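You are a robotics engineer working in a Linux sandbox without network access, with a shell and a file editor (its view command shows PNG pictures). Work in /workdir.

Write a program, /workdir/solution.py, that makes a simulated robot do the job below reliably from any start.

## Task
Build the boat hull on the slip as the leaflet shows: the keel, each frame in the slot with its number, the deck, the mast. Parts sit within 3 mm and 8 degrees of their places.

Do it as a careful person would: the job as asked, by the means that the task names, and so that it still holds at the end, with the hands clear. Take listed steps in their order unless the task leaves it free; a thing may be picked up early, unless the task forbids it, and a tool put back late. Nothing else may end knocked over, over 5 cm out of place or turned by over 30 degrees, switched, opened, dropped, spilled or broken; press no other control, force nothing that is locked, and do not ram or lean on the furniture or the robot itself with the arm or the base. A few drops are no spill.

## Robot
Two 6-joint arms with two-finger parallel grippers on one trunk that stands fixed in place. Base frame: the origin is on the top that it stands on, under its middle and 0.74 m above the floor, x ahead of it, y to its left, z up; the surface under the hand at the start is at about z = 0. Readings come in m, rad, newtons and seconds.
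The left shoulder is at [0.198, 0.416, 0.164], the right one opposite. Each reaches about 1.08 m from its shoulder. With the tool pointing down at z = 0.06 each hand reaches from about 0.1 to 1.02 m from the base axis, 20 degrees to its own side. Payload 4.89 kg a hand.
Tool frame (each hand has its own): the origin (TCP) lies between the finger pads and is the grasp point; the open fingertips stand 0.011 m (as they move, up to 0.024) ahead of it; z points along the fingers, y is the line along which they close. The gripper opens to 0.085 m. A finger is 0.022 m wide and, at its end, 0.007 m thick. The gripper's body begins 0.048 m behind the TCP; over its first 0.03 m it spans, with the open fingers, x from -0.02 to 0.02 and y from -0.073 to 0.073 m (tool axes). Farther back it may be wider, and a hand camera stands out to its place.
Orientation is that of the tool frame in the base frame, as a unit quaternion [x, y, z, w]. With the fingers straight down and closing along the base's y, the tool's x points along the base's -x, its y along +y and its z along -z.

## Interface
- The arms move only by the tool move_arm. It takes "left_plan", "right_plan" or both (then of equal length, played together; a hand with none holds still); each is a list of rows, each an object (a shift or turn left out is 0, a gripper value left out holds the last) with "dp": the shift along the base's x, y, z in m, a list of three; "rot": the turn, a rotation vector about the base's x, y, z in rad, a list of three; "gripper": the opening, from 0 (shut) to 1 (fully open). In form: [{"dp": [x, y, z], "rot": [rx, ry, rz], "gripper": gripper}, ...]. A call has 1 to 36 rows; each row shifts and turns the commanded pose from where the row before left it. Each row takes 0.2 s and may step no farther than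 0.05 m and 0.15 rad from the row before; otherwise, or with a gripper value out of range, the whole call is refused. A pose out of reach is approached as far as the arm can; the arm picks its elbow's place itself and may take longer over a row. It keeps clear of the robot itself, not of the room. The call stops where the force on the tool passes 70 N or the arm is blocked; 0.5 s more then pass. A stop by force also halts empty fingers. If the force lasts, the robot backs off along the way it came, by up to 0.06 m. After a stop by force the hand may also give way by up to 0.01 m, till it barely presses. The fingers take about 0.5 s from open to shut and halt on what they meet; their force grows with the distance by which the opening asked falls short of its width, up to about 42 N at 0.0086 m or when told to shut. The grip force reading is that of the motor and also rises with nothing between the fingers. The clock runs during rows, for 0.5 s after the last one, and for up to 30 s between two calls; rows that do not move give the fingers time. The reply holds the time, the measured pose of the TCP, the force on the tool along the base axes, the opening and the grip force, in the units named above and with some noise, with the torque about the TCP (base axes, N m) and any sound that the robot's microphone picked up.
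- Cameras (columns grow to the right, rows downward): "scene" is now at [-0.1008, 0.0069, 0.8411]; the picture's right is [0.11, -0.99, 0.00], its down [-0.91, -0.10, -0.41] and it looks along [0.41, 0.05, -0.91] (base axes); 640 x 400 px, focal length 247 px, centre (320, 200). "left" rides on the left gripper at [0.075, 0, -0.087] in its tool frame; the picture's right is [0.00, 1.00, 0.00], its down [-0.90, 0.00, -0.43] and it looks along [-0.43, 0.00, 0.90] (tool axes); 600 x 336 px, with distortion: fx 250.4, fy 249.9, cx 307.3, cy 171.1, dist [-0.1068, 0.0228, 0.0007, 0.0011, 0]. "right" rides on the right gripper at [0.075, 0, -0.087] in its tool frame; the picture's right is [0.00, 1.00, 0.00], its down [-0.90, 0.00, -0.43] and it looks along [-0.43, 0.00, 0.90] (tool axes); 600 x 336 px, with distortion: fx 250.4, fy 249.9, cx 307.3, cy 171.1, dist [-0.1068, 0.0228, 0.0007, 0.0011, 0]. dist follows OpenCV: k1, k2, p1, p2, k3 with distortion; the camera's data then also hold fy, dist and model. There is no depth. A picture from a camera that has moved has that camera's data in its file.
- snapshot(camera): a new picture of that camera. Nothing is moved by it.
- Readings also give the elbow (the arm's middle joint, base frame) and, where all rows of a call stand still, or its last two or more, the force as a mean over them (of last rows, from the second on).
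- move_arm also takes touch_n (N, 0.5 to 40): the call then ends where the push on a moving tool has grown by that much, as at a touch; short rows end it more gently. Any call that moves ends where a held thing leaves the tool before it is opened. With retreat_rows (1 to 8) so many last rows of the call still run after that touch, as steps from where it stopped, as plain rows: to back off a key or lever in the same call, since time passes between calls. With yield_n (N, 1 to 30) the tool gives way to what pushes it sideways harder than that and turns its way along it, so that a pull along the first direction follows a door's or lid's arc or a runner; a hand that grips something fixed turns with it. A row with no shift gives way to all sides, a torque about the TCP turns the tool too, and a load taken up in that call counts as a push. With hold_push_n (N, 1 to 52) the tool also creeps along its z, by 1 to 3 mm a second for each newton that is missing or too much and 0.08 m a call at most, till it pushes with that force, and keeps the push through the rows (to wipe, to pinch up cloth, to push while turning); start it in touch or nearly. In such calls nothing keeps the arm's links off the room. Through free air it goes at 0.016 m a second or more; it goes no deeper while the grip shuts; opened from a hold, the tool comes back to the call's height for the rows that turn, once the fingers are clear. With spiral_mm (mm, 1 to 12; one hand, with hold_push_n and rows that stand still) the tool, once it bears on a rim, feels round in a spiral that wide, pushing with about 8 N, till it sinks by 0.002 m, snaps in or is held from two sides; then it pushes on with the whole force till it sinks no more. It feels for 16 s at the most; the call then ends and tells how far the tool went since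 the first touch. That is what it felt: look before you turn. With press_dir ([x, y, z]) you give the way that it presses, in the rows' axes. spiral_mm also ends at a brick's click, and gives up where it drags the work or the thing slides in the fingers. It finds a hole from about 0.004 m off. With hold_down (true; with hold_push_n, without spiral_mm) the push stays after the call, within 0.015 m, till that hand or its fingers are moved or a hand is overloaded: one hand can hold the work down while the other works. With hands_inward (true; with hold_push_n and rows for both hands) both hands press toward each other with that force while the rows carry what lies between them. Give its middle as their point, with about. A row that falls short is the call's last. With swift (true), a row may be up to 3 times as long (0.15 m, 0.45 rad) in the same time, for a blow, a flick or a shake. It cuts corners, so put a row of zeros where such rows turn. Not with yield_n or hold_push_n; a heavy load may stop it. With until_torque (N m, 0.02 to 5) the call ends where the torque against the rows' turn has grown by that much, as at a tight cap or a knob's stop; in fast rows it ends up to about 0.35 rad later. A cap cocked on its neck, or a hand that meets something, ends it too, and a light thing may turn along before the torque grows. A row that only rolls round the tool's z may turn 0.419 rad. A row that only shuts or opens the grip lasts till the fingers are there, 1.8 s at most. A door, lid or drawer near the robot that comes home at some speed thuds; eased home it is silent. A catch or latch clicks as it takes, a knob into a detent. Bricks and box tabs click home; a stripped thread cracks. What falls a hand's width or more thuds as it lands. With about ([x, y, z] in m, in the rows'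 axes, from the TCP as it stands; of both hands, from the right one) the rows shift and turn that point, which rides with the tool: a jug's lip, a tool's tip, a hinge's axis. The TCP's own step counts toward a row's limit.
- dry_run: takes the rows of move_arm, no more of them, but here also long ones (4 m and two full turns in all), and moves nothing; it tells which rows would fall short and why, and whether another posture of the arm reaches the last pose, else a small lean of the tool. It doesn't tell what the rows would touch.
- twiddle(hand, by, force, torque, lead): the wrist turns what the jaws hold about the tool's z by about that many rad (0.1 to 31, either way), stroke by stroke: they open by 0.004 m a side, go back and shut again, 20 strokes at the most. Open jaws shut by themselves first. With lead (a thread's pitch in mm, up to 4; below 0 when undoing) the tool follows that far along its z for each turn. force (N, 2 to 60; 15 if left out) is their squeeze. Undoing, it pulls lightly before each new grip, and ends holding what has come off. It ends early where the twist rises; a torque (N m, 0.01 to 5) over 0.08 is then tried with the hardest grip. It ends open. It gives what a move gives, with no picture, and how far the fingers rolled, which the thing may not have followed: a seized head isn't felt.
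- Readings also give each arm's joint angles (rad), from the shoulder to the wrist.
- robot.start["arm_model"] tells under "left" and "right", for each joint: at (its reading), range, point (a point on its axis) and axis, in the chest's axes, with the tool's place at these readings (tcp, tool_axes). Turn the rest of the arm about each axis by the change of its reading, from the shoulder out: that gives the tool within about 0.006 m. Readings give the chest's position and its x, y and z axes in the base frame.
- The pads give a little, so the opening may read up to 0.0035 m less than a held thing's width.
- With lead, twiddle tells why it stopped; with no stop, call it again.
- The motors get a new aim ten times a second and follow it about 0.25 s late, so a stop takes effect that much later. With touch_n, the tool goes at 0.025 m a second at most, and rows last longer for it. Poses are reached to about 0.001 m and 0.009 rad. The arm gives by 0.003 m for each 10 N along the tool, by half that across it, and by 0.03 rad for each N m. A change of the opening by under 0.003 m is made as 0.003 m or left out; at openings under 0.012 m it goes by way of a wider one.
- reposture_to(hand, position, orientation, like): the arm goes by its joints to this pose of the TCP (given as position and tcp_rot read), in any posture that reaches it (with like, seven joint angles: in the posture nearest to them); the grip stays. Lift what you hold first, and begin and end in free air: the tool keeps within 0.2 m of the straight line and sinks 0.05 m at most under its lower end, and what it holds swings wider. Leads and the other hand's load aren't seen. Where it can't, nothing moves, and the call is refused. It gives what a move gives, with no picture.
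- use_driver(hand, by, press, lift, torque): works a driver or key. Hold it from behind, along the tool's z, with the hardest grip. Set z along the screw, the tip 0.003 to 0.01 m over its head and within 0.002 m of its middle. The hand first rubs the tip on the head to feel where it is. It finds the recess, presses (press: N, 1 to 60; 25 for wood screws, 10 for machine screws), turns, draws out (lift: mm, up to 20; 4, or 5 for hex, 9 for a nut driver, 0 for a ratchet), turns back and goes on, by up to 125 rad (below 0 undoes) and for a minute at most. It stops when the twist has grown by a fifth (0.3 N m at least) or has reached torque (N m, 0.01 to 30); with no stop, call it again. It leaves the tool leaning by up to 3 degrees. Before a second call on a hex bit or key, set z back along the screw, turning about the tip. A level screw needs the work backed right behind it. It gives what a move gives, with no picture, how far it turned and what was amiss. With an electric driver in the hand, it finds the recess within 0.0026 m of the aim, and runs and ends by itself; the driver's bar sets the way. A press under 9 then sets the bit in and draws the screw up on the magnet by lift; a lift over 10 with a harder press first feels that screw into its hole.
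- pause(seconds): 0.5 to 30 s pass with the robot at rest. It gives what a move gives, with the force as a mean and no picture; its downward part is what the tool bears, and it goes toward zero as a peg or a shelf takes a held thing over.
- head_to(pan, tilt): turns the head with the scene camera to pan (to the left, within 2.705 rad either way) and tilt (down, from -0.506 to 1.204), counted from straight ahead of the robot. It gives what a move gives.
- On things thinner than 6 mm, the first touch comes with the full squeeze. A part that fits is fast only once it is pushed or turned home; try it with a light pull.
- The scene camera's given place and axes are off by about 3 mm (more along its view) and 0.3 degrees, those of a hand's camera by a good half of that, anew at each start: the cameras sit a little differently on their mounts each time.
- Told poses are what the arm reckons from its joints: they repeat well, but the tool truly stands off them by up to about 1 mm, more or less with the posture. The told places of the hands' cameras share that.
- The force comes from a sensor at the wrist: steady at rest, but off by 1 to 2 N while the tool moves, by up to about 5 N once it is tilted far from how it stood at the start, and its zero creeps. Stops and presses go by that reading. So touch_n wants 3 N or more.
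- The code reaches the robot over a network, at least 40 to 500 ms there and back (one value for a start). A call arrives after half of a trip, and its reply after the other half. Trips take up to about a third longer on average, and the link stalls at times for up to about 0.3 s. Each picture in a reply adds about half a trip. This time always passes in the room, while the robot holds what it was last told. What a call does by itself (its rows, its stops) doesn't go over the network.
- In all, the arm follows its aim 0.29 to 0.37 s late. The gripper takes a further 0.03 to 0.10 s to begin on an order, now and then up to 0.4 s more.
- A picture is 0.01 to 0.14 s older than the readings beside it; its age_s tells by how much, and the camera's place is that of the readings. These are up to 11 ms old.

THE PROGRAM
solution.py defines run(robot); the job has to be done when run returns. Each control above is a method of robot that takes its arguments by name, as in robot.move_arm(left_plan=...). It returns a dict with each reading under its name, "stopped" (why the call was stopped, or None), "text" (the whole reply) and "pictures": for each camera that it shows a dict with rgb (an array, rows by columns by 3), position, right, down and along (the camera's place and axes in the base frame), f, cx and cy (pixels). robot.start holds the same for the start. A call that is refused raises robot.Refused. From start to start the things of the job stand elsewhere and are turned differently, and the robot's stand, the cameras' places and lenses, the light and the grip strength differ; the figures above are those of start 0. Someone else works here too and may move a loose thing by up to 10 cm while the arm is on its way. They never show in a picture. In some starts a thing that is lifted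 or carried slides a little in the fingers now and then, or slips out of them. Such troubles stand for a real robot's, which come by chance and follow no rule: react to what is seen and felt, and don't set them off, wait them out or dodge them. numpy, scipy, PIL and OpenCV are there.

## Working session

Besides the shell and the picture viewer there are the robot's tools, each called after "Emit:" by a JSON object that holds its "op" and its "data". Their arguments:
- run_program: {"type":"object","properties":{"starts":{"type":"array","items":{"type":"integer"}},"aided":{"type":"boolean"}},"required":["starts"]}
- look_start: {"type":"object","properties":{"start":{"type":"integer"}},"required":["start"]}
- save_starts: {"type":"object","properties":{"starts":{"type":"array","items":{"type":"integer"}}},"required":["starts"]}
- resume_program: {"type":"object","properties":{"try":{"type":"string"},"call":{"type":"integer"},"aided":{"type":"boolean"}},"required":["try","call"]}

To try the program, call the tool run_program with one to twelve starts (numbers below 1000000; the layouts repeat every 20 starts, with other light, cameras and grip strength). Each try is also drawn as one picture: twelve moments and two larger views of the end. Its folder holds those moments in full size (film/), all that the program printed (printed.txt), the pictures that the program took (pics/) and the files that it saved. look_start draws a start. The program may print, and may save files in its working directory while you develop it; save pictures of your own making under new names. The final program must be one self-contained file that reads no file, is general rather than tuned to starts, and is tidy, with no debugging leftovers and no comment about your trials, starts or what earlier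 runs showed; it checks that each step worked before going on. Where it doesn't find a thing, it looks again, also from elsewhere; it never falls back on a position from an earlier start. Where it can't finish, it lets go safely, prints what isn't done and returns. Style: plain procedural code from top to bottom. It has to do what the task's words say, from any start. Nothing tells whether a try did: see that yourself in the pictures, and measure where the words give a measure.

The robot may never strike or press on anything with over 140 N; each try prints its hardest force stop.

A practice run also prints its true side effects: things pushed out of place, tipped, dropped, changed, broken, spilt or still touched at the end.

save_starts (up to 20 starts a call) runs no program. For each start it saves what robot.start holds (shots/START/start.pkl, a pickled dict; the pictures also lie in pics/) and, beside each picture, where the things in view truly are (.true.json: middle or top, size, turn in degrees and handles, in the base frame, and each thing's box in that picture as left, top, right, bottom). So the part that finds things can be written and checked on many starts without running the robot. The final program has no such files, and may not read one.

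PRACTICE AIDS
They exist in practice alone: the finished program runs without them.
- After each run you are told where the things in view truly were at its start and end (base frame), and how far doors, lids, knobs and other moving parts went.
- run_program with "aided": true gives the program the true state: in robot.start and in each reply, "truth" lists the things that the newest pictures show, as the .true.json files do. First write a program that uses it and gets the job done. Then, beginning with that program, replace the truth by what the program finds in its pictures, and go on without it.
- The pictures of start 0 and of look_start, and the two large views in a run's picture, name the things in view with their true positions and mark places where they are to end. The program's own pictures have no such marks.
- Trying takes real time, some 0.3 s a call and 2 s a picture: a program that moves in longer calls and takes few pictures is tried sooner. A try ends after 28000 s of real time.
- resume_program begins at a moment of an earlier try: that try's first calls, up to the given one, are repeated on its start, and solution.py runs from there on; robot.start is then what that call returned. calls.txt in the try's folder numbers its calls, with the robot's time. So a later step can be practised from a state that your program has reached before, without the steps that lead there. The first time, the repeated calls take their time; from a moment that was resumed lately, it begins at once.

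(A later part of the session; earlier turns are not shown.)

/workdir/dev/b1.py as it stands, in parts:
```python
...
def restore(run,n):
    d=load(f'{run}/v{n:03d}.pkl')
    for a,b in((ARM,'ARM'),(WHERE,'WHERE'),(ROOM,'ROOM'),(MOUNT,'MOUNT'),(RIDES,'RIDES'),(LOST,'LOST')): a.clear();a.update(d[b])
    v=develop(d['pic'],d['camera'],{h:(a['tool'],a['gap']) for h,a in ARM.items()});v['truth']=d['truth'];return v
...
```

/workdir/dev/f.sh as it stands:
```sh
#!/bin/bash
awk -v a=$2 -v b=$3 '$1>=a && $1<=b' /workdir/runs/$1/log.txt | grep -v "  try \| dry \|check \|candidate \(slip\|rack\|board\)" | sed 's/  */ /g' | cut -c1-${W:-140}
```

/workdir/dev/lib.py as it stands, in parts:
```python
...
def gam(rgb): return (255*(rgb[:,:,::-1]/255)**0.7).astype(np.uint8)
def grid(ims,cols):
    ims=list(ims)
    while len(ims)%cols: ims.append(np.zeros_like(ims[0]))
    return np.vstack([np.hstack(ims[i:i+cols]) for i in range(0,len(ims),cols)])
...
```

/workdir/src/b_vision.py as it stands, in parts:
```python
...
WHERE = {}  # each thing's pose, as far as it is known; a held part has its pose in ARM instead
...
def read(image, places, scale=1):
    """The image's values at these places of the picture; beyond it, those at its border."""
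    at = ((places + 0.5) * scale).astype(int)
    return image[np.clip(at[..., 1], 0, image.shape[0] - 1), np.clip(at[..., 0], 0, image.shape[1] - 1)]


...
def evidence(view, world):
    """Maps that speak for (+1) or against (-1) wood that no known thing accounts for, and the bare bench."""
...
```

```bash
cd /workdir && sed -n 331,640p src/e_job.py
```

```text
def seat_error(name, world):
    """The shift and the turn by which the part's middle is off its seat, in the axes of the seat."""
    middle = pose(*SHAPE[name]["middle"])
    errors = [untwist(inv(seat_of(name, world) @ middle) @ world[name] @ turn @ middle) for turn in likenesses(name)]
    error = min(errors, key=lambda each: np.linalg.norm(each[3:]))
    return error * (1, 1, 1, 1, 1, name != "mast")


def seated(name, world):
    """Whether the part is in its seat: its middle in place, hardly turned, and none of its corners standing proud."""
    error = seat_error(name, world)
    proud = error[2] + np.cross(error[3:], SHAPE[name]["edges"][:, 0] - SHAPE[name]["middle"])[:, 2].max()
    log("   seat error", name, np.round(error[:3] / MM, 1), np.round(error[3:] / DEG, 1), "proud %.1f" % (proud / MM))
    return np.abs(error[:3]).max() < 2.7 * MM and np.linalg.norm(error[3:]) < 4 * DEG and proud < 3.2 * MM


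# ---------------------------------------------------------------- handling a part

FAILED = {}  # how often taking each part has failed
PASSED = {}  # how often each part has gone from hand to hand since it was taken up


def close_in(robot, hand, tool, grip):
    """Goes on from the backed-off pose to the grip and shuts the fingers. Returns whether they hold the part."""
    arm, start = ARM[hand], ARM[hand]["tool"]
    follow(robot, hand, [start, backed(tool)], speed=0.5)
    slide(robot, hand, tool[:3, 3] - arm["tool"][:3, 3], touch_n=10)
    short = np.linalg.norm(tool[:3, 3] - arm["tool"][:3, 3])
    if short < 3 * MM:
        set_gap(robot, hand, 0)
        log("   shut on", arm["gap"], "for", grip["width"])
        if arm["gap"] > 2 * MM and -4 * MM < arm["gap"] - grip["width"] < 4 * MM:
            return True
        set_gap(robot, hand, grip["gap"])
    log("   missed, short", round(short, 4))
    slide(robot, hand, start[:3, 3] - arm["tool"][:3, 3])
    return False


def lift(robot, hand):
    """Raises the part straight up till it is clear of what was round it."""
    tool, others, load = ARM[hand]["tool"], obstacles(hand), load_of(hand)
    heights = np.arange(0.02, 0.13, 0.01)
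    clear = (up for up in heights if clearance(hand, shifted(tool, up * UP), ARM[hand]["gap"], others, load) > 0.014)
    return slide(robot, hand, next(clear, heights[-1]) * UP, speed=0.4)


def pick_up(robot, name):
    """Takes the part from where it is, after a last look from right over it. Returns whether that went well."""
    options, failed = ways_to_take(name), FAILED.get(name, 0)
    if name not in RIDES and (not options or failed % 3 == 2):
        drag_out(robot, name)
        options = []
    for hand, grip in options[min(failed, len(options) // 2):][:10]:
        tool = WHERE[name] @ grip["tool"]
        log("take", name, hand, "cost", round(grip["cost"], 2), np.round(tool[:3, 3], 3), np.round(tool[:3, 2], 2))
        park(robot, OTHER[hand])
        if not (travel(robot, hand, backed(tool), grip["gap"]) and in_reach(robot, hand, [ARM[hand]["tool"], tool])):
            continue
        if not (measure_lying(look(robot, hand), name) and close_in(robot, hand, WHERE[name] @ grip["tool"], grip)):
            break
        ARM[hand].update(part=name, hold=inv(grip["tool"]))
        PASSED[name] = 0
        RIDES.pop(name, None)
        del WHERE[name]
        return lift(robot, hand)
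    FAILED[name] = failed + 1
    return False


def drag_out(robot, name):
    """Presses the shut fingertips on a part that lies where no grip can get it, and draws it into the open."""
    for hand, tool, shift in itertools.islice(ways_to_drag(name), 6):
        log("drag", name, hand, np.round(tool[:3, 3], 3), np.round(tool[:3, 2], 2), np.round(shift, 3))
        park(robot, OTHER[hand])
        if travel(robot, hand, backed(tool), 0) and in_reach(robot, hand, [ARM[hand]["tool"], tool, shifted(tool, shift)]):
            slide(robot, hand, (BACK_OFF + 8 * MM) * tool[:3, 2], touch_n=4)
            slide(robot, hand, shift, speed=0.15, hold_push_n=7, press_dir=[0, 0, -1])
            slide(robot, hand, -BACK_OFF * tool[:3, 2])
            WHERE[name] = shifted(WHERE[name], shift)
            return


def let_go(robot, hand):
    """Opens the fingers a little and draws the hand back along them."""
    arm = ARM[hand]
    WHERE[arm["part"]] = arm["tool"] @ arm["hold"]
    arm["part"] = None
    set_gap(robot, hand, arm["gap"] + RELEASE)
    slide(robot, hand, -BACK_OFF * arm["tool"][:3, 2])


def meetings(giver, hold, grip):
    """Poses of the part at which both hands can hold it, with the two tools making a V, the easiest first."""
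    taker = OTHER[giver]
    one, other = hold[2, :3], grip["tool"][:3, 2]
    down, across = unit(one + other), unit(other - one) * SIDE[giver]
    upright = rigid(np.array([np.cross(across, -down), across, -down]), (0, 0, 0)) @ pose(*-grip["tool"][:3, 3])
    options = []
    for x, y, z, yaw, pitch, roll in itertools.product((0.34, 0.42), (0, 0.15, -0.15), (0.2, 0.27), (0, 0.5, -0.5, 1, -1),
                                                       (0, 0.4, -0.4), (0, 0.3, -0.3)):
        place = pose(x, y, z, yaw, pitch, roll) @ upright
        cost = strain(giver, place @ inv(hold))
        if cost < np.inf:
            cost += max(strain(taker, place @ grip["tool"]), strain(taker, backed(place @ grip["tool"])))
            options += [(cost + 4 * z + 0.2 * (abs(yaw) + abs(pitch) + abs(roll)), place)] if cost < np.inf else []
    return [place for _, place in sorted(options, key=lambda option: option[0])]


def hand_over(robot, giver):
    """Passes the part to the other hand, in a grip that can seat it. Returns whether it did."""
    taker, arm = OTHER[giver], ARM[giver]
    name, others = arm["part"], obstacles(giver, other_hand=False)
    park(robot, taker)
    for _, grip in second_grips(taker, name, arm["hold"], arm["gap"] + RELEASE, others)[:8]:
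        clear = (place for place in meetings(giver, arm["hold"], grip)
                 if clearance(giver, place @ inv(arm["hold"]), arm["gap"], others, load_of(giver)) > 0.025
                 and clearance(taker, backed(place @ grip["tool"]), grip["gap"], others) > 0.02)
        for place in itertools.islice(clear, 2):
            log("hand over", name, "cost", round(grip["cost"], 2), np.round(place[:3, 3], 3))
            if travel(robot, giver, place @ inv(arm["hold"])) and arm["part"]:
                tool = arm["tool"] @ arm["hold"] @ grip["tool"]
                if (travel(robot, taker, backed(tool), grip["gap"], margin=0.008)
                        and in_reach(robot, taker, [ARM[taker]["tool"], tool]) and measure_held(robot, giver, False)
                        and close_in(robot, taker, arm["tool"] @ arm["hold"] @ grip["tool"], grip)):
                    let_go(robot, giver)
                    del WHERE[name]
                    ARM[taker].update(part=name, hold=inv(grip["tool"]))
                    PASSED[name] += 1
                    park(robot, giver)
                    return True
            if not arm["part"]:
                return False
            park(robot, taker)
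    return False


def put_down(robot, hand):
    """Lays the part on a free spot of the bench, or failing that on what is under it, and lets go."""
    arm, others, load = ARM[hand], obstacles(hand), load_of(hand)
    drop = apply(arm["tool"], np.vstack([load, box_corners(hand_boxes(arm["gap"])) * MM]))[:, 2].min()
    spots = [shifted(arm["tool"], (x, y, 0.04 - drop)) for x in np.arange(-0.2, 0.21, 0.04) for y in np.arange(-0.4, 0.41, 0.04)]
    free = (spot for spot in sorted(spots, key=lambda spot: effort(arm["tool"], spot))
            if strain(hand, spot) < 0.5 and clearance(hand, shifted(spot, -0.02 * UP), arm["gap"], others, load) > 0.018)
    any(travel(robot, hand, spot) or not arm["part"] for spot in itertools.islice(free, 3))
    name = arm["part"]
    if name:
        slide(robot, hand, -arm["tool"][2, 3] * UP, touch_n=5)
    if arm["part"]:
        let_go(robot, hand)
        forget(name)


def line_up(robot, hand, turn, height):
    """Brings the part straight over its seat, measuring after each move. Returns whether it is there."""
    arm = ARM[hand]
    name = arm["part"]
    for step in range(6):
        wanted = shifted(seat_of(name, WHERE) @ turn, height * UP)
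        error = untwist(inv(wanted) @ arm["tool"] @ arm["hold"])
        if name == "mast":
            wanted, error[5] = wanted @ pose(yaw=error[5]), 0
        log("   line up", np.round(error[:3] / MM, 1), np.round(error[3:] / DEG, 2))
        level = np.linalg.norm(error[3:]) < (1 if name == "mast" or name in FRAMES else 0.5) * DEG
        if level and np.linalg.norm(error[:2]) < 0.5 * MM + 0.1 * MM * step and abs(error[2]) < 2 * MM:
            return True
        goal = wanted @ inv(arm["hold"])
        if level:
            goal = shifted(arm["tool"], wanted[:3, 3] - (arm["tool"] @ arm["hold"])[:3, 3])
        if not (follow(robot, hand, [arm["tool"], goal], speed=0.4) and measure_held(robot, hand)):
            return False
    return np.linalg.norm(error[:2]) < 1.5 * MM


def carry_over_seat(robot, hand):
    """Carries the part to above its seat. Returns the turn with which it is to sit there, or None."""
    arm = ARM[hand]
    name = arm["part"]
    park(robot, OTHER[hand])
    for _, turn in ways_to_seat(hand, name, arm["hold"], arm["gap"], obstacles(hand, other_hand=False))[:4]:
        tool = seat_of(name, WHERE) @ turn @ inv(arm["hold"])
        if travel(robot, hand, shifted(tool, (ENTRY[name] + HOVER) * UP)) and in_reach(robot, hand, [arm["tool"], tool]):
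            return turn
        if not arm["part"]:
            break
    return None


def height_over_seat(hand):
    arm = ARM[hand]
    return (arm["tool"] @ arm["hold"])[2, 3] - seat_of(arm["part"], WHERE)[2, 3]


def lower_in(robot, hand):
    """Lowers the part till it bears; where it catches, it feels round for the way in. Returns whether it went in."""
    arm = ARM[hand]
    name = arm["part"]
    firm = name in FRAMES and np.linalg.norm(apply(inv(arm["hold"]), (0, 0, 0.015))[:2]) < 8 * MM
    slide(robot, hand, -(height_over_seat(hand) + 2.5 * MM) * UP, touch_n=15 if firm else 8)
    log("   lowered to", arm["part"] and round(height_over_seat(hand) / MM, 1), "firm", firm)
    if arm["part"] and height_over_seat(hand) > ENGAGED[name]:
        play(robot, hand, [{}] * 3, hold_push_n=13 if firm else 9, spiral_mm=2, press_dir=[0, 0, -1])
        log("   spiral to", arm["part"] and round(height_over_seat(hand) / MM, 1))
        if arm["part"]:
            measure_held(robot, hand)
    return bool(arm["part"]) and height_over_seat(hand) < ENGAGED[name]


def draw_back(robot, hand):
    """Raises a part that did not go in. Where the hull seems to come along, both are set down again and let go."""
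    arm = ARM[hand]
    name, rise = arm["part"], max(ENTRY[arm["part"]] + 6 * MM - height_over_seat(hand), 3 * MM)
    if slide(robot, hand, rise * UP, speed=0.3) and not measure_held(robot, hand):
        slide(robot, hand, -rise * UP, touch_n=6)
        if arm["part"]:
            let_go(robot, hand)
            forget(name)


def put_in(robot, hand):
    """Puts the part into its seat and lets go, while the other hand watches; if need be, it watches from other sides."""
    arm, views = ARM[hand], []
    name = arm["part"]
    for _ in range(3):
        turn = carry_over_seat(robot, hand) if arm["part"] else None
        if turn is None:
            return
        seat = seat_of(name, WHERE)
        watching = look_at(robot, OTHER[hand], apply(seat, (0, 0, ENTRY[name] + 0.02)), views, arm["tool"][:3, 1], 0.6,
                           0.25 if name in FRAMES else 0.28, seat @ turn @ inv(arm["hold"]))
        views += watching
        if watching and not measure_held(robot, hand):
            find_base([look(robot, each) for each in HANDS], "slip")
        elif watching:
            for _ in range(2):
                if not (arm["part"] and line_up(robot, hand, turn, ENTRY[name] + 5 * MM)):
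                    break
                if lower_in(robot, hand):
                    let_go(robot, hand)
                    check_seated(robot, name, turn)
                elif arm["part"]:
                    draw_back(robot, hand)


def check_seated(robot, name, turn):
    """Looks with both hands, from where they are, at the part that was just let go, and at those built in before."""
    seat, spread = seat_of(name, WHERE) @ turn, spread_of(0.7, 0.8)
    guesses = [(seat, spread, (6,), 1), (shifted(seat, CATCH[name] * UP), spread, (6,), 0.8),
               (WHERE[name], 3 * spread, (12, 6), 0.75)]
    world, quality = weigh_guesses([look(robot, hand) for hand in HANDS], name, guesses, seat)
    log("   let go", quality and {key: np.round(value, 2).tolist() for key, value in quality.items()})
    if not world:
        forget(name)
        return
    WHERE.update(world)
    if seated(name, WHERE):
        RIDES[name] = "slip"
    for frame in FRAMES if name in FRAMES else ():
        if frame in quality and quality[frame][0] < 0.4 and quality[frame][1] > 100:
            forget(frame)


# ---------------------------------------------------------------- the job

def work_on(robot, name, step):
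    """Does the next thing that brings this part nearer to its seat, wherever it is or has fallen to."""
    hand = next((hand for hand in HANDS if ARM[hand]["part"]), None)
    log("==", name, "attempt", step, "hand", hand, "lost", list(LOST))
    if hand and ARM[hand]["part"] != name:
        put_down(robot, hand)
    elif hand:
        put_in(robot, hand)
        if ARM[hand]["part"] and (PASSED[name] > 1 or not hand_over(robot, hand)) and ARM[hand]["part"]:
            put_down(robot, hand)
    elif name in LOST:
        look_again(robot, step)
    elif seated(name, WHERE):
        RIDES[name] = "slip"
    elif not pick_up(robot, name) and name in WHERE:
        LOST[name] = middle_of(name, WHERE)[:3, 3]


def missing_parts():
    return [name for name in PARTS if RIDES.get(name) != "slip"]


def run(robot):
    note(robot.start)
    if not take_stock(robot):
        print("Not done: the slip, the rack and the board were not all found. Nothing was touched.")
        return
    steps = dict.fromkeys(PARTS, 0)
    while missing_parts() and steps[missing_parts()[0]] < 24:
        name = missing_parts()[0]
        work_on(robot, name, steps[name])
        steps[name] += 1
    for hand in HANDS:
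        if ARM[hand]["part"]:
            put_down(robot, hand)
    for hand in HANDS:
        park(robot, hand)
    print("Not done: %s." % ", ".join(missing_parts()) if missing_parts() else "The hull is built.")
```

```bash
cd /workdir && cat dev/b6.py && cat dev/b1.py && cat dev/wrap.py && cat dev/x3.py && cat dev/ed.py && cat dev/v2.py
```

```text
# benchmark of lost-part searches: runs... ; env X = extra file
import os;os.environ['OMP_NUM_THREADS']=os.environ['OPENBLAS_NUM_THREADS']='1'
__name__='x';exec(open('/workdir/dev/b1.py').read());__name__='__main__'
cv2.setNumThreads(1)
if os.environ.get('X'): exec(open(os.environ['X']).read())
def one(c):
    global RANDOM
    run,name,a,b,near=c;RANDOM=np.random.default_rng(a+int(os.environ.get('SEED',0)))
    views=[restore(run,n) for n in range(a,b+1)];T=views[-1]['truth'];t0=time.time()
    if b-a>2: WHERE.pop(name,None);ok=find_part(views,name,LOST[name],(0.12,1))
    else:
        f=middle_of(name,WHERE)[:3,3] if name in WHERE else LOST[name]*(1,1,0)+0.03*UP
        near=np.linalg.norm(f-T[name]['centre'])<0.06
        ok=find_part(views,name,f,(0.08 if name in FRAMES else 0.18,),SURE)
    e=np.linalg.norm(offs(name,WHERE,T)) if ok else -1
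    tilt=abs(np.degrees(np.arccos(np.clip(WHERE[name][2,2],-1,1)))-T[name]['tilt']) if ok else 0
    kind='survey' if b-a>2 else 'close' if near else 'absent'
    res='none' if not ok else 'good' if e<4 and tilt<6 else 'near' if e<40 else 'false'
    return kind,res,'%s %s %d-%d e %.1f tilt %.0f'%(run[-11:],name,a,b,e,tilt),time.time()-t0
C=[]
for run in sorted(sum([glob.glob('/workdir/runs/'+r+'*') for r in sys.argv[1:]],[])):
    last=0;cnt={}
    for l in open(run+'/log.txt'):
        m=re.search(r' p(\d+) +(==|candidate (keel|frame \d|deck|mast))',l)
        if m and int(m[1])!=last:
            if m[3] and last and int(m[1])-last in(3,6):
                cnt[m[3]]=cnt.get(m[3],0)+1
                if cnt[m[3]]<=int(os.environ.get('K',4)): C.append((run,m[3],last+1,int(m[1]),None))
            last=int(m[1])
import multiprocessing as mp,collections
with mp.Pool(2) as p: R=p.map(one,C,1)
print(sorted(collections.Counter(r[:2] for r in R).items()),'%.1fs'%np.mean([r[3] for r in R]))
for r in R:
    if r[:2] not in(('survey','good'),('survey','near'),('close','good'),('absent','none')): print(*r[:3])
# benchmark of measure_held on a run's pictures
exec(open('/workdir/dev/lib.py').read())
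def log(*a): pass
def off(*a): return ""
import re
np.set_printoptions(precision=1,suppress=True,linewidth=200)
def restore(run,n):
    d=load(f'{run}/v{n:03d}.pkl')
    for a,b in((ARM,'ARM'),(WHERE,'WHERE'),(ROOM,'ROOM'),(MOUNT,'MOUNT'),(RIDES,'RIDES'),(LOST,'LOST')): a.clear();a.update(d[b])
    v=develop(d['pic'],d['camera'],{h:(a['tool'],a['gap']) for h,a in ARM.items()});v['truth']=d['truth'];return v
def offs(name,w,T): return (middle_of(name,w)[:3,3]-T[name]['centre'])*1000
if __name__=='__main__':
  run=sys.argv[1];ps=[int(x) for x in sys.argv[2:]]
  for n in ps:
    views=[restore(run,n-1),restore(run,n)];T=views[1]['truth']
    hand=[h for h in HANDS if ARM[h]['part']][0];arm=ARM[hand];name=arm['part'];hold=arm['hold']
    for k in range(3):
        t0=time.time()
        arm['hold']=twist(RANDOM.normal(size=6)*IN_HAND*0.7*(k>0))@hold
        w,q=fit(views,known_world(),[([name],arm['tool'],IN_HAND)]+hull_bodies(),(14,6))
        b=SEAT[name][0]
        print(n,name,'q %.2f/%d base %.2f/%d'%(*q[name],*q[b]),offs(name,w,T),offs(b,w,T),'%.1fs'%(time.time()-t0))


# ======== development wrapper (not part of the final program)
import pickle, time, traceback
_LOG = open("log.txt", "w"); _S = {"t": 0, "n": 0, "truth": {}, "calls": 0}
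_TN={'building slip':('slip',25,0),'boat keel':('keel',42.5,0),'bow frame':('frame 1',30,0),'fore frame':('frame 2',30,0),'midship frame':('frame 3',30,0),'aft frame':('frame 4',30,0),'stern frame':('frame 5',30,0),'boat deck':('deck',12.5,0),'boat mast':('mast',91,0),'frame rack board':('rack',16,0),'keel and deck board':('board',17,90)}
def log(*a): print("%6.1f #%d p%d" % (_S["t"], _S["calls"], _S["n"]), *a, file=_LOG, flush=True)
def off(name, world, rel=False):
    T = _S["truth"]
    if name not in T or name not in world: return ""
    d = (middle_of(name, world)[:3, 3] - T[name]["centre"]) * 1000
    s = "off(%.1f %.1f %.1f tilt %.0f/%s)" % (*d, np.degrees(np.arccos(np.clip(world[name][2, 2], -1, 1))), T[name]["tilt"])
    if rel and SEAT[name][0] in T:
        b = SEAT[name][0]; s += " rel(%.1f %.1f %.1f)" % tuple(d - (middle_of(b, world)[:3, 3] - T[b]["centre"]) * 1000)
    return s
class _Proxy:
    def __init__(self, robot): self.r = robot; self.start = robot.start; self.Refused = robot.Refused; self.seen(robot.start)
    def seen(self, r):
        _S["t"] = r.get("t", _S["t"])
        held = [a["part"] for a in ARM.values()]
        for t in r.get("truth") or []:
            if t["name"] in _TN:
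                k = _TN[t["name"]][0]; o = _S["truth"].get(k)
                if o and k not in held and (np.linalg.norm(np.subtract(o["centre"], t["centre"])) > 0.0025 or abs(o["yaw"] - t["yaw"]) % 358 > 1):
                    log("MOVED", k, o["centre"], o["yaw"], "->", t["centre"], t["yaw"], t["tilt"])
                _S["truth"][k] = t
    def __getattr__(self, name):
        def call(**kw):
            if name == "move_arm": kw = _inject(self.r, kw)
            r = getattr(self.r, name)(**kw); _S["calls"] += 1; self.seen(r)
            if r.get("stopped"): log("STOP", r["stopped"][:110], [r.get(h + "_wrist_force") for h in HANDS if h + "_plan" in kw])
            if r.get("heard"): log("HEARD", r["heard"])
            if "leant" in r["text"] or name == "move_arm" and "short" in r["text"]: log("TEXT", [l for l in r["text"].split("\n") if "leant" in l or "short" in l])
            if name == "snapshot":
                _S["n"] += 1
                pickle.dump({"pic": r["pictures"][kw["camera"]], "camera": kw["camera"], "ARM": ARM, "WHERE": WHERE, "MOUNT": MOUNT, "RIDES": RIDES, "ROOM": ROOM, "LOST": LOST, "truth": _S["truth"]}, open("v%03d.pkl" % _S["n"], "wb"))
            return r
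        return call
def _inject(robot, kw):
    """Fault injection: opens the fingers part way through a carry."""
    for hand in HANDS:
        rows, part = kw.get(hand + "_plan"), ARM[hand]["part"]
        if rows and part and _DROPS.get(part) and len(rows) >= _DROPS[part][0][1] and "touch_n" not in kw:
            share = _DROPS[part].pop(0)[0]; cut = max(1, int(share * len(rows)))
            log("INJECT drop", part, share)
            robot.move_arm(**{hand + "_plan": rows[:cut - 1] + [dict(rows[cut - 1], gripper=min(1, ARM[hand]["gap"] / 0.085 + 0.25))]})
            return {hand + "_plan": [{"gripper": 0}]}
    return kw
_run = run
def run(robot):
    t0 = time.process_time()
    _setup(robot)
    try: _run(_Proxy(robot))
    except Exception: log(traceback.format_exc()); print("CRASH", traceback.format_exc()[-300:])
    log("END cpu %.0f" % (time.process_time() - t0))
_DROPS = {}
def _setup(robot): pass

def _setup(robot):
    rng=np.random.default_rng(int(abs(robot.start["pictures"]["scene"]["rgb"].astype(int).sum()))%100000)
    for part in _WHICH: _DROPS[part]=[(rng.uniform(0.1,1.0),7)]
def _run(robot):
    note(robot.start)
    if not take_stock(robot): return print("no stock")
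    for name in PARTS:
        for step in range(14):
            if RIDES.get(name)=="slip": break
            work_on(robot,name,step)
        else:
            print("FAILED",name)
            if name in("keel","deck"): break
            for hand in HANDS:
                if ARM[hand]["part"]: put_down(robot,hand)
            LOST.pop(name,None)
    for hand in HANDS: park(robot,hand)
    print("missing",missing_parts())
_WHICH=PARTS
def sub(f,a,b,n=1):
    p='/workdir/src/'+f;s=open(p).read();assert s.count(a)>=1,(f,a);assert n!=1 or s.count(a)==1,(f,a,s.count(a));open(p,'w').write(s.replace(a,b))
def func(f,name,text):
    import re
    p='/workdir/src/'+f;s=open(p).read();m=re.search(r'^def %s\(.*?(?=\n\n\n|\n*\Z)'%name,s,re.S|re.M);assert m,name
    open(p,'w').write(s[:m.start()]+text.strip('\n')+s[m.end():])
# run:pic[:overlay name] ... -> /tmp/a.png
__name__='x';exec(open('/workdir/dev/b1.py').read())
ims=[]
for a in sys.argv[1:]:
    p=a.split(':');v=restore('/workdir/runs/'+p[0],int(p[1]));w=known_world()
    ims.append(overlay(v,w,[n for n in p[2:] if n in w],1) if p[2:] and p[2] in w else gam(v['rgb']))
cv2.imwrite('/tmp/a.png',grid(ims,2))
```

```bash
cd /workdir && cat dev/lib.py && cat > dev/v3.py <<'E'
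# run:pic ... -> picture and evidence side by side
__name__='x';exec(open('/workdir/dev/b1.py').read())
import os
if os.environ.get('X'): exec(open(os.environ['X']).read())
ims=[]
for a in sys.argv[1:]:
    p=a.split(':');v=restore('/workdir/runs/'+p[0],int(p[1]))
    e=evidence(v,WHERE)
    ims+=[gam(v['rgb']),cv2.cvtColor((e[...,0]*127+128).astype(np.uint8),cv2.COLOR_GRAY2BGR)]
cv2.imwrite('/tmp/a.png',grid(ims,2))
E
python3 dev/v3.py 017_start14:121 017_start14:123 017_start15:38 017_start15:41; W=150 dev/f.sh 017_start15 0 2000 | grep -n "p43 \|p46 \|p52 " | head -40
```

```text
import sys,glob,json,time,pickle,os;sys.path.insert(0,'/workdir/dev')
for _f in sorted(glob.glob('/workdir/src/[a-e]_*.py')): exec(compile(open(_f).read(),_f,'exec'))
def load(f): return pickle.load(open(f,'rb'))
TN={'building slip':('slip',25,0),'boat keel':('keel',42.5,0),'bow frame':('frame 1',30,0),'fore frame':('frame 2',30,0),'midship frame':('frame 3',30,0),'aft frame':('frame 4',30,0),'stern frame':('frame 5',30,0),'boat deck':('deck',12.5,0),'boat mast':('mast',91,0),'frame rack board':('rack',16,0),'keel and deck board':('board',17,90)}
def true_world(things,maxtilt=2):
    return {TN[t['name']][0]:pose(*t['centre'],(t['yaw']+TN[t['name']][2])*DEG)@pose(0,0,-TN[t['name']][1]*MM) for t in things if t['name'] in TN and t['tilt']<=maxtilt}
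def start_views(s):
    st=load(f'/workdir/shots/{s}/start.pkl');things=[]
    for c in('scene','left','right'): things+=json.load(open(f'/workdir/shots/{s}/pics/000_{c}.true.json'))['things']
    hands={h:(rigid(Rotation.from_quat(st[h+'_tcp_rot']).as_matrix(),st[h+'_position']),st[h+'_finger_gap']) for h in HANDS}
    return {c:develop(st['pictures'][c],c,hands) for c in('scene','left','right')},true_world(things)
def old_view(f,cam):
    p=load(f);v=develop(p,cam,{cam:(rigid(p['tcp'][1],p['tcp'][0]),p.get('gap',0.085))});v['truth']=p['truth'];return v
def gam(rgb): return (255*(rgb[:,:,::-1]/255)**0.7).astype(np.uint8)
def grid(ims,cols):
    ims=list(ims)
    while len(ims)%cols: ims.append(np.zeros_like(ims[0]))
    return np.vstack([np.hstack(ims[i:i+cols]) for i in range(0,len(ims),cols)])
def overlay(v,world,names=None,sc=1.5):
    im=cv2.resize(gam(v['rgb']),None,fx=sc,fy=sc,interpolation=cv2.INTER_CUBIC);d=draw(v,world)
    for n in names or world:
        P,o,b=visible_edges(v,d,n,world[n])
        for p,bb in zip(pixels(v,P),b): cv2.circle(im,tuple(map(int,(p+.5)*sc*16-8)),10,(255,0,0) if bb else (255,255,0),-1,cv2.LINE_AA,4)
    return im
def err(name,a,b):
    d=min((untwist(inv(b@pose(*SHAPE[name]['middle']))@a@t@pose(*SHAPE[name]['middle'])) for t in likenesses(name)),key=lambda d:np.linalg.norm(d[3:]))
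    return '[%5.1f %5.1f %5.1f |%5.1f %5.1f %5.1f]'%(*d[:3]*1000,*d[3:]/DEG)
90: 324.0 #169 p43 candidate frame 1 [0.27 0.02 0.061] [0.29, 0.0] off(147.5 -132.7 58.2 tilt 3/90) True
91: 324.0 #169 p43 candidate frame 1 [0.312 0.021 0.059] [0.3, 0.0] off(190.0 -132.5 55.9 tilt 3/90) True
92: 324.0 #169 p43 candidate frame 1 [0.299 0.023 0.025] [0.77, 21.5] off(177.0 -130.2 22.3 tilt 81/90) True
93: 324.0 #169 p43 candidate frame 1 [0.293 0.024 0.027] [0.58, 8.1] off(171.2 -129.4 24.1 tilt 124/90) True
94: 324.0 #169 p43 candidate frame 1 [0.298 0.025 0.029] [0.74, 21.68] off(176.0 -128.1 25.8 tilt 103/90) True
95: 324.0 #169 p43 candidate frame 1 [0.326 0.027 0.036] [0.49, 2.77] off(204.1 -125.5 32.5 tilt 54/90) True
96: 324.0 #169 p43 candidate frame 1 [0.388 0.031 0.027] [0.63, 11.02] off(266.1 -121.6 23.9 tilt 111/90) True
97: 324.0 #169 p43 candidate frame 1 [0.298 0.025 0.031] [0.66, 14.36] off(175.5 -127.6 27.7 tilt 111/90) True
98: 324.0 #169 p43 candidate frame 1 [0.439 0.195 0.022] [0.77, 32.35] off(316.6 42.1 19.5 tilt 68/90) True
99: 324.0 #169 p43 candidate frame 1 [0.44 0.199 0.015] [0.79, 24.6] off(318.1 45.6 12.2 tilt 78/90) True
100: 324.0 #169 p43 candidate frame 1 [0.442 0.197 0.014] [0.69, 12.95] off(319.8 44.0 11.2 tilt 89/90) True
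101: 324.0 #169 p43 candidate frame 1 [0.44 0.184 0.02 ] [0.84, 33.28] off(318.1 30.6 16.9 tilt 107/90) True
102: 324.0 #169 p43 candidate frame 1 [0.439 0.204 0.017] [0.87, 27.65] off(317.3 50.9 13.8 tilt 94/90) True
103: 324.0 #169 p43 candidate frame 1 [0.438 0.181 0.034] [0.57, 8.12] off(315.8 27.8 31.5 tilt 21/90) True
104: 324.0 #169 p43 candidate frame 1 [0.441 0.183 0.017] [0.82, 25.22] off(318.9 29.6 13.6 tilt 107/90) False
105: 324.0 #169 p43 candidate frame 1 [0.441 0.181 0.018] [0.67, 15.53] off(318.7 28.2 14.7 tilt 73/90) True
106: 324.0 #169 p43 candidate frame 1 [0.441 0.182 0.017] [0.83, 27.04] off(318.9 29.5 13.8 tilt 107/90) False
107: 324.0 #169 p43 candidate frame 1 [0.441 0.181 0.017] [0.68, 16.72] off(318.7 28.4 14.3 tilt 73/90) True
108: 361.0 #181 p46 candidate frame 1 [0.439 0.182 0.019] [0.37, 0.06] off(316.7 29.0 16.1 tilt 105/90) True
109: 361.0 #181 p46 candidate frame 1 [0.386 0.196 0.039] [0.38, 0.18] off(263.5 43.2 36.3 tilt 1/90) True
110: 361.0 #181 p46 candidate frame 1 [0.428 0.22 0.04 ] [0.76, 25.76] off(305.7 66.6 36.8 tilt 5/90) True
111: 361.0 #181 p46 candidate frame 1 [0.434 0.213 0.036] [0.33, 0.0] off(311.7 60.1 33.1 tilt 54/90) True
112: 361.0 #181 p46 candidate frame 1 [0.426 0.213 0.047] [0.47, 4.04] off(303.6 60.2 43.7 tilt 97/90) True
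113: 361.0 #181 p46 candidate frame 1 [0.382 0.196 0.022] [0.59, 11.72] off(260.3 43.5 18.9 tilt 81/90) True
114: 361.0 #181 p46 candidate frame 1 [0.427 0.213 0.036] [0.53, 6.52] off(305.5 60.0 33.3 tilt 136/90) True
115: 361.0 #181 p46 candidate frame 1 [0.42 0.205 0.028] [0.58, 7.2] off(298.3 52.2 25.3 tilt 74/90) True
116: 361.0 #181 p46 candidate frame 1 [0.429 0.222 0.039] [0.84, 35.85] off(307.4 68.5 36.2 tilt 1/90) True
117: 361.0 #181 p46 candidate frame 1 [0.429 0.217 0.04 ] [0.53, 3.31] off(306.7 63.9 36.9 tilt 175/90) True
118: 361.0 #181 p46 candidate frame 1 [0.429 0.221 0.039] [0.86, 36.8] off(307.2 68.1 36.2 tilt 2/90) True
119: 361.0 #181 p46 candidate frame 1 [0.43 0.221 0.041] [0.54, 4.24] off(308.3 67.7 37.9 tilt 178/90) True
120: 361.0 #181 p46 == frame 1 attempt 3 hand None lost []
121: 361.0 #181 p46 seat error frame 1 [-187.5 177.8 -18.8] [-1.6 0.4 0.5] proud -18.5
122: 361.0 #181 p46 takes 0 options 0
123: 361.0 #181 p46 == frame 1 attempt 4 hand None lost ['frame 1']
124: 397.7 #201 p52 candidate frame 1 [0.43 0.221 0.04 ] [0.95, 48.94] off(308.2 68.3 37.3 tilt 1/90) True
125: 397.7 #201 p52 candidate frame 1 [0.385 0.194 0.035] [0.69, 18.39] off(262.7 41.3 32.0 tilt 1/90) True
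126: 397.7 #201 p52 candidate frame 1 [0.346 0.191 0.025] [0.87, 36.56] off(223.5 38.3 22.0 tilt 98/90) True
127: 397.7 #201 p52 candidate frame 1 [0.347 0.183 0.022] [0.7, 19.41] off(225.1 29.8 19.0 tilt 65/90) True
128: 397.7 #201 p52 candidate frame 1 [0.346 0.185 0.029] [0.73, 23.3] off(223.9 32.3 26.1 tilt 42/90) True
129: 397.7 #201 p52 candidate frame 1 [0.345 0.195 0.021] [0.73, 18.4] off(222.7 42.5 18.5 tilt 69/90) True
```

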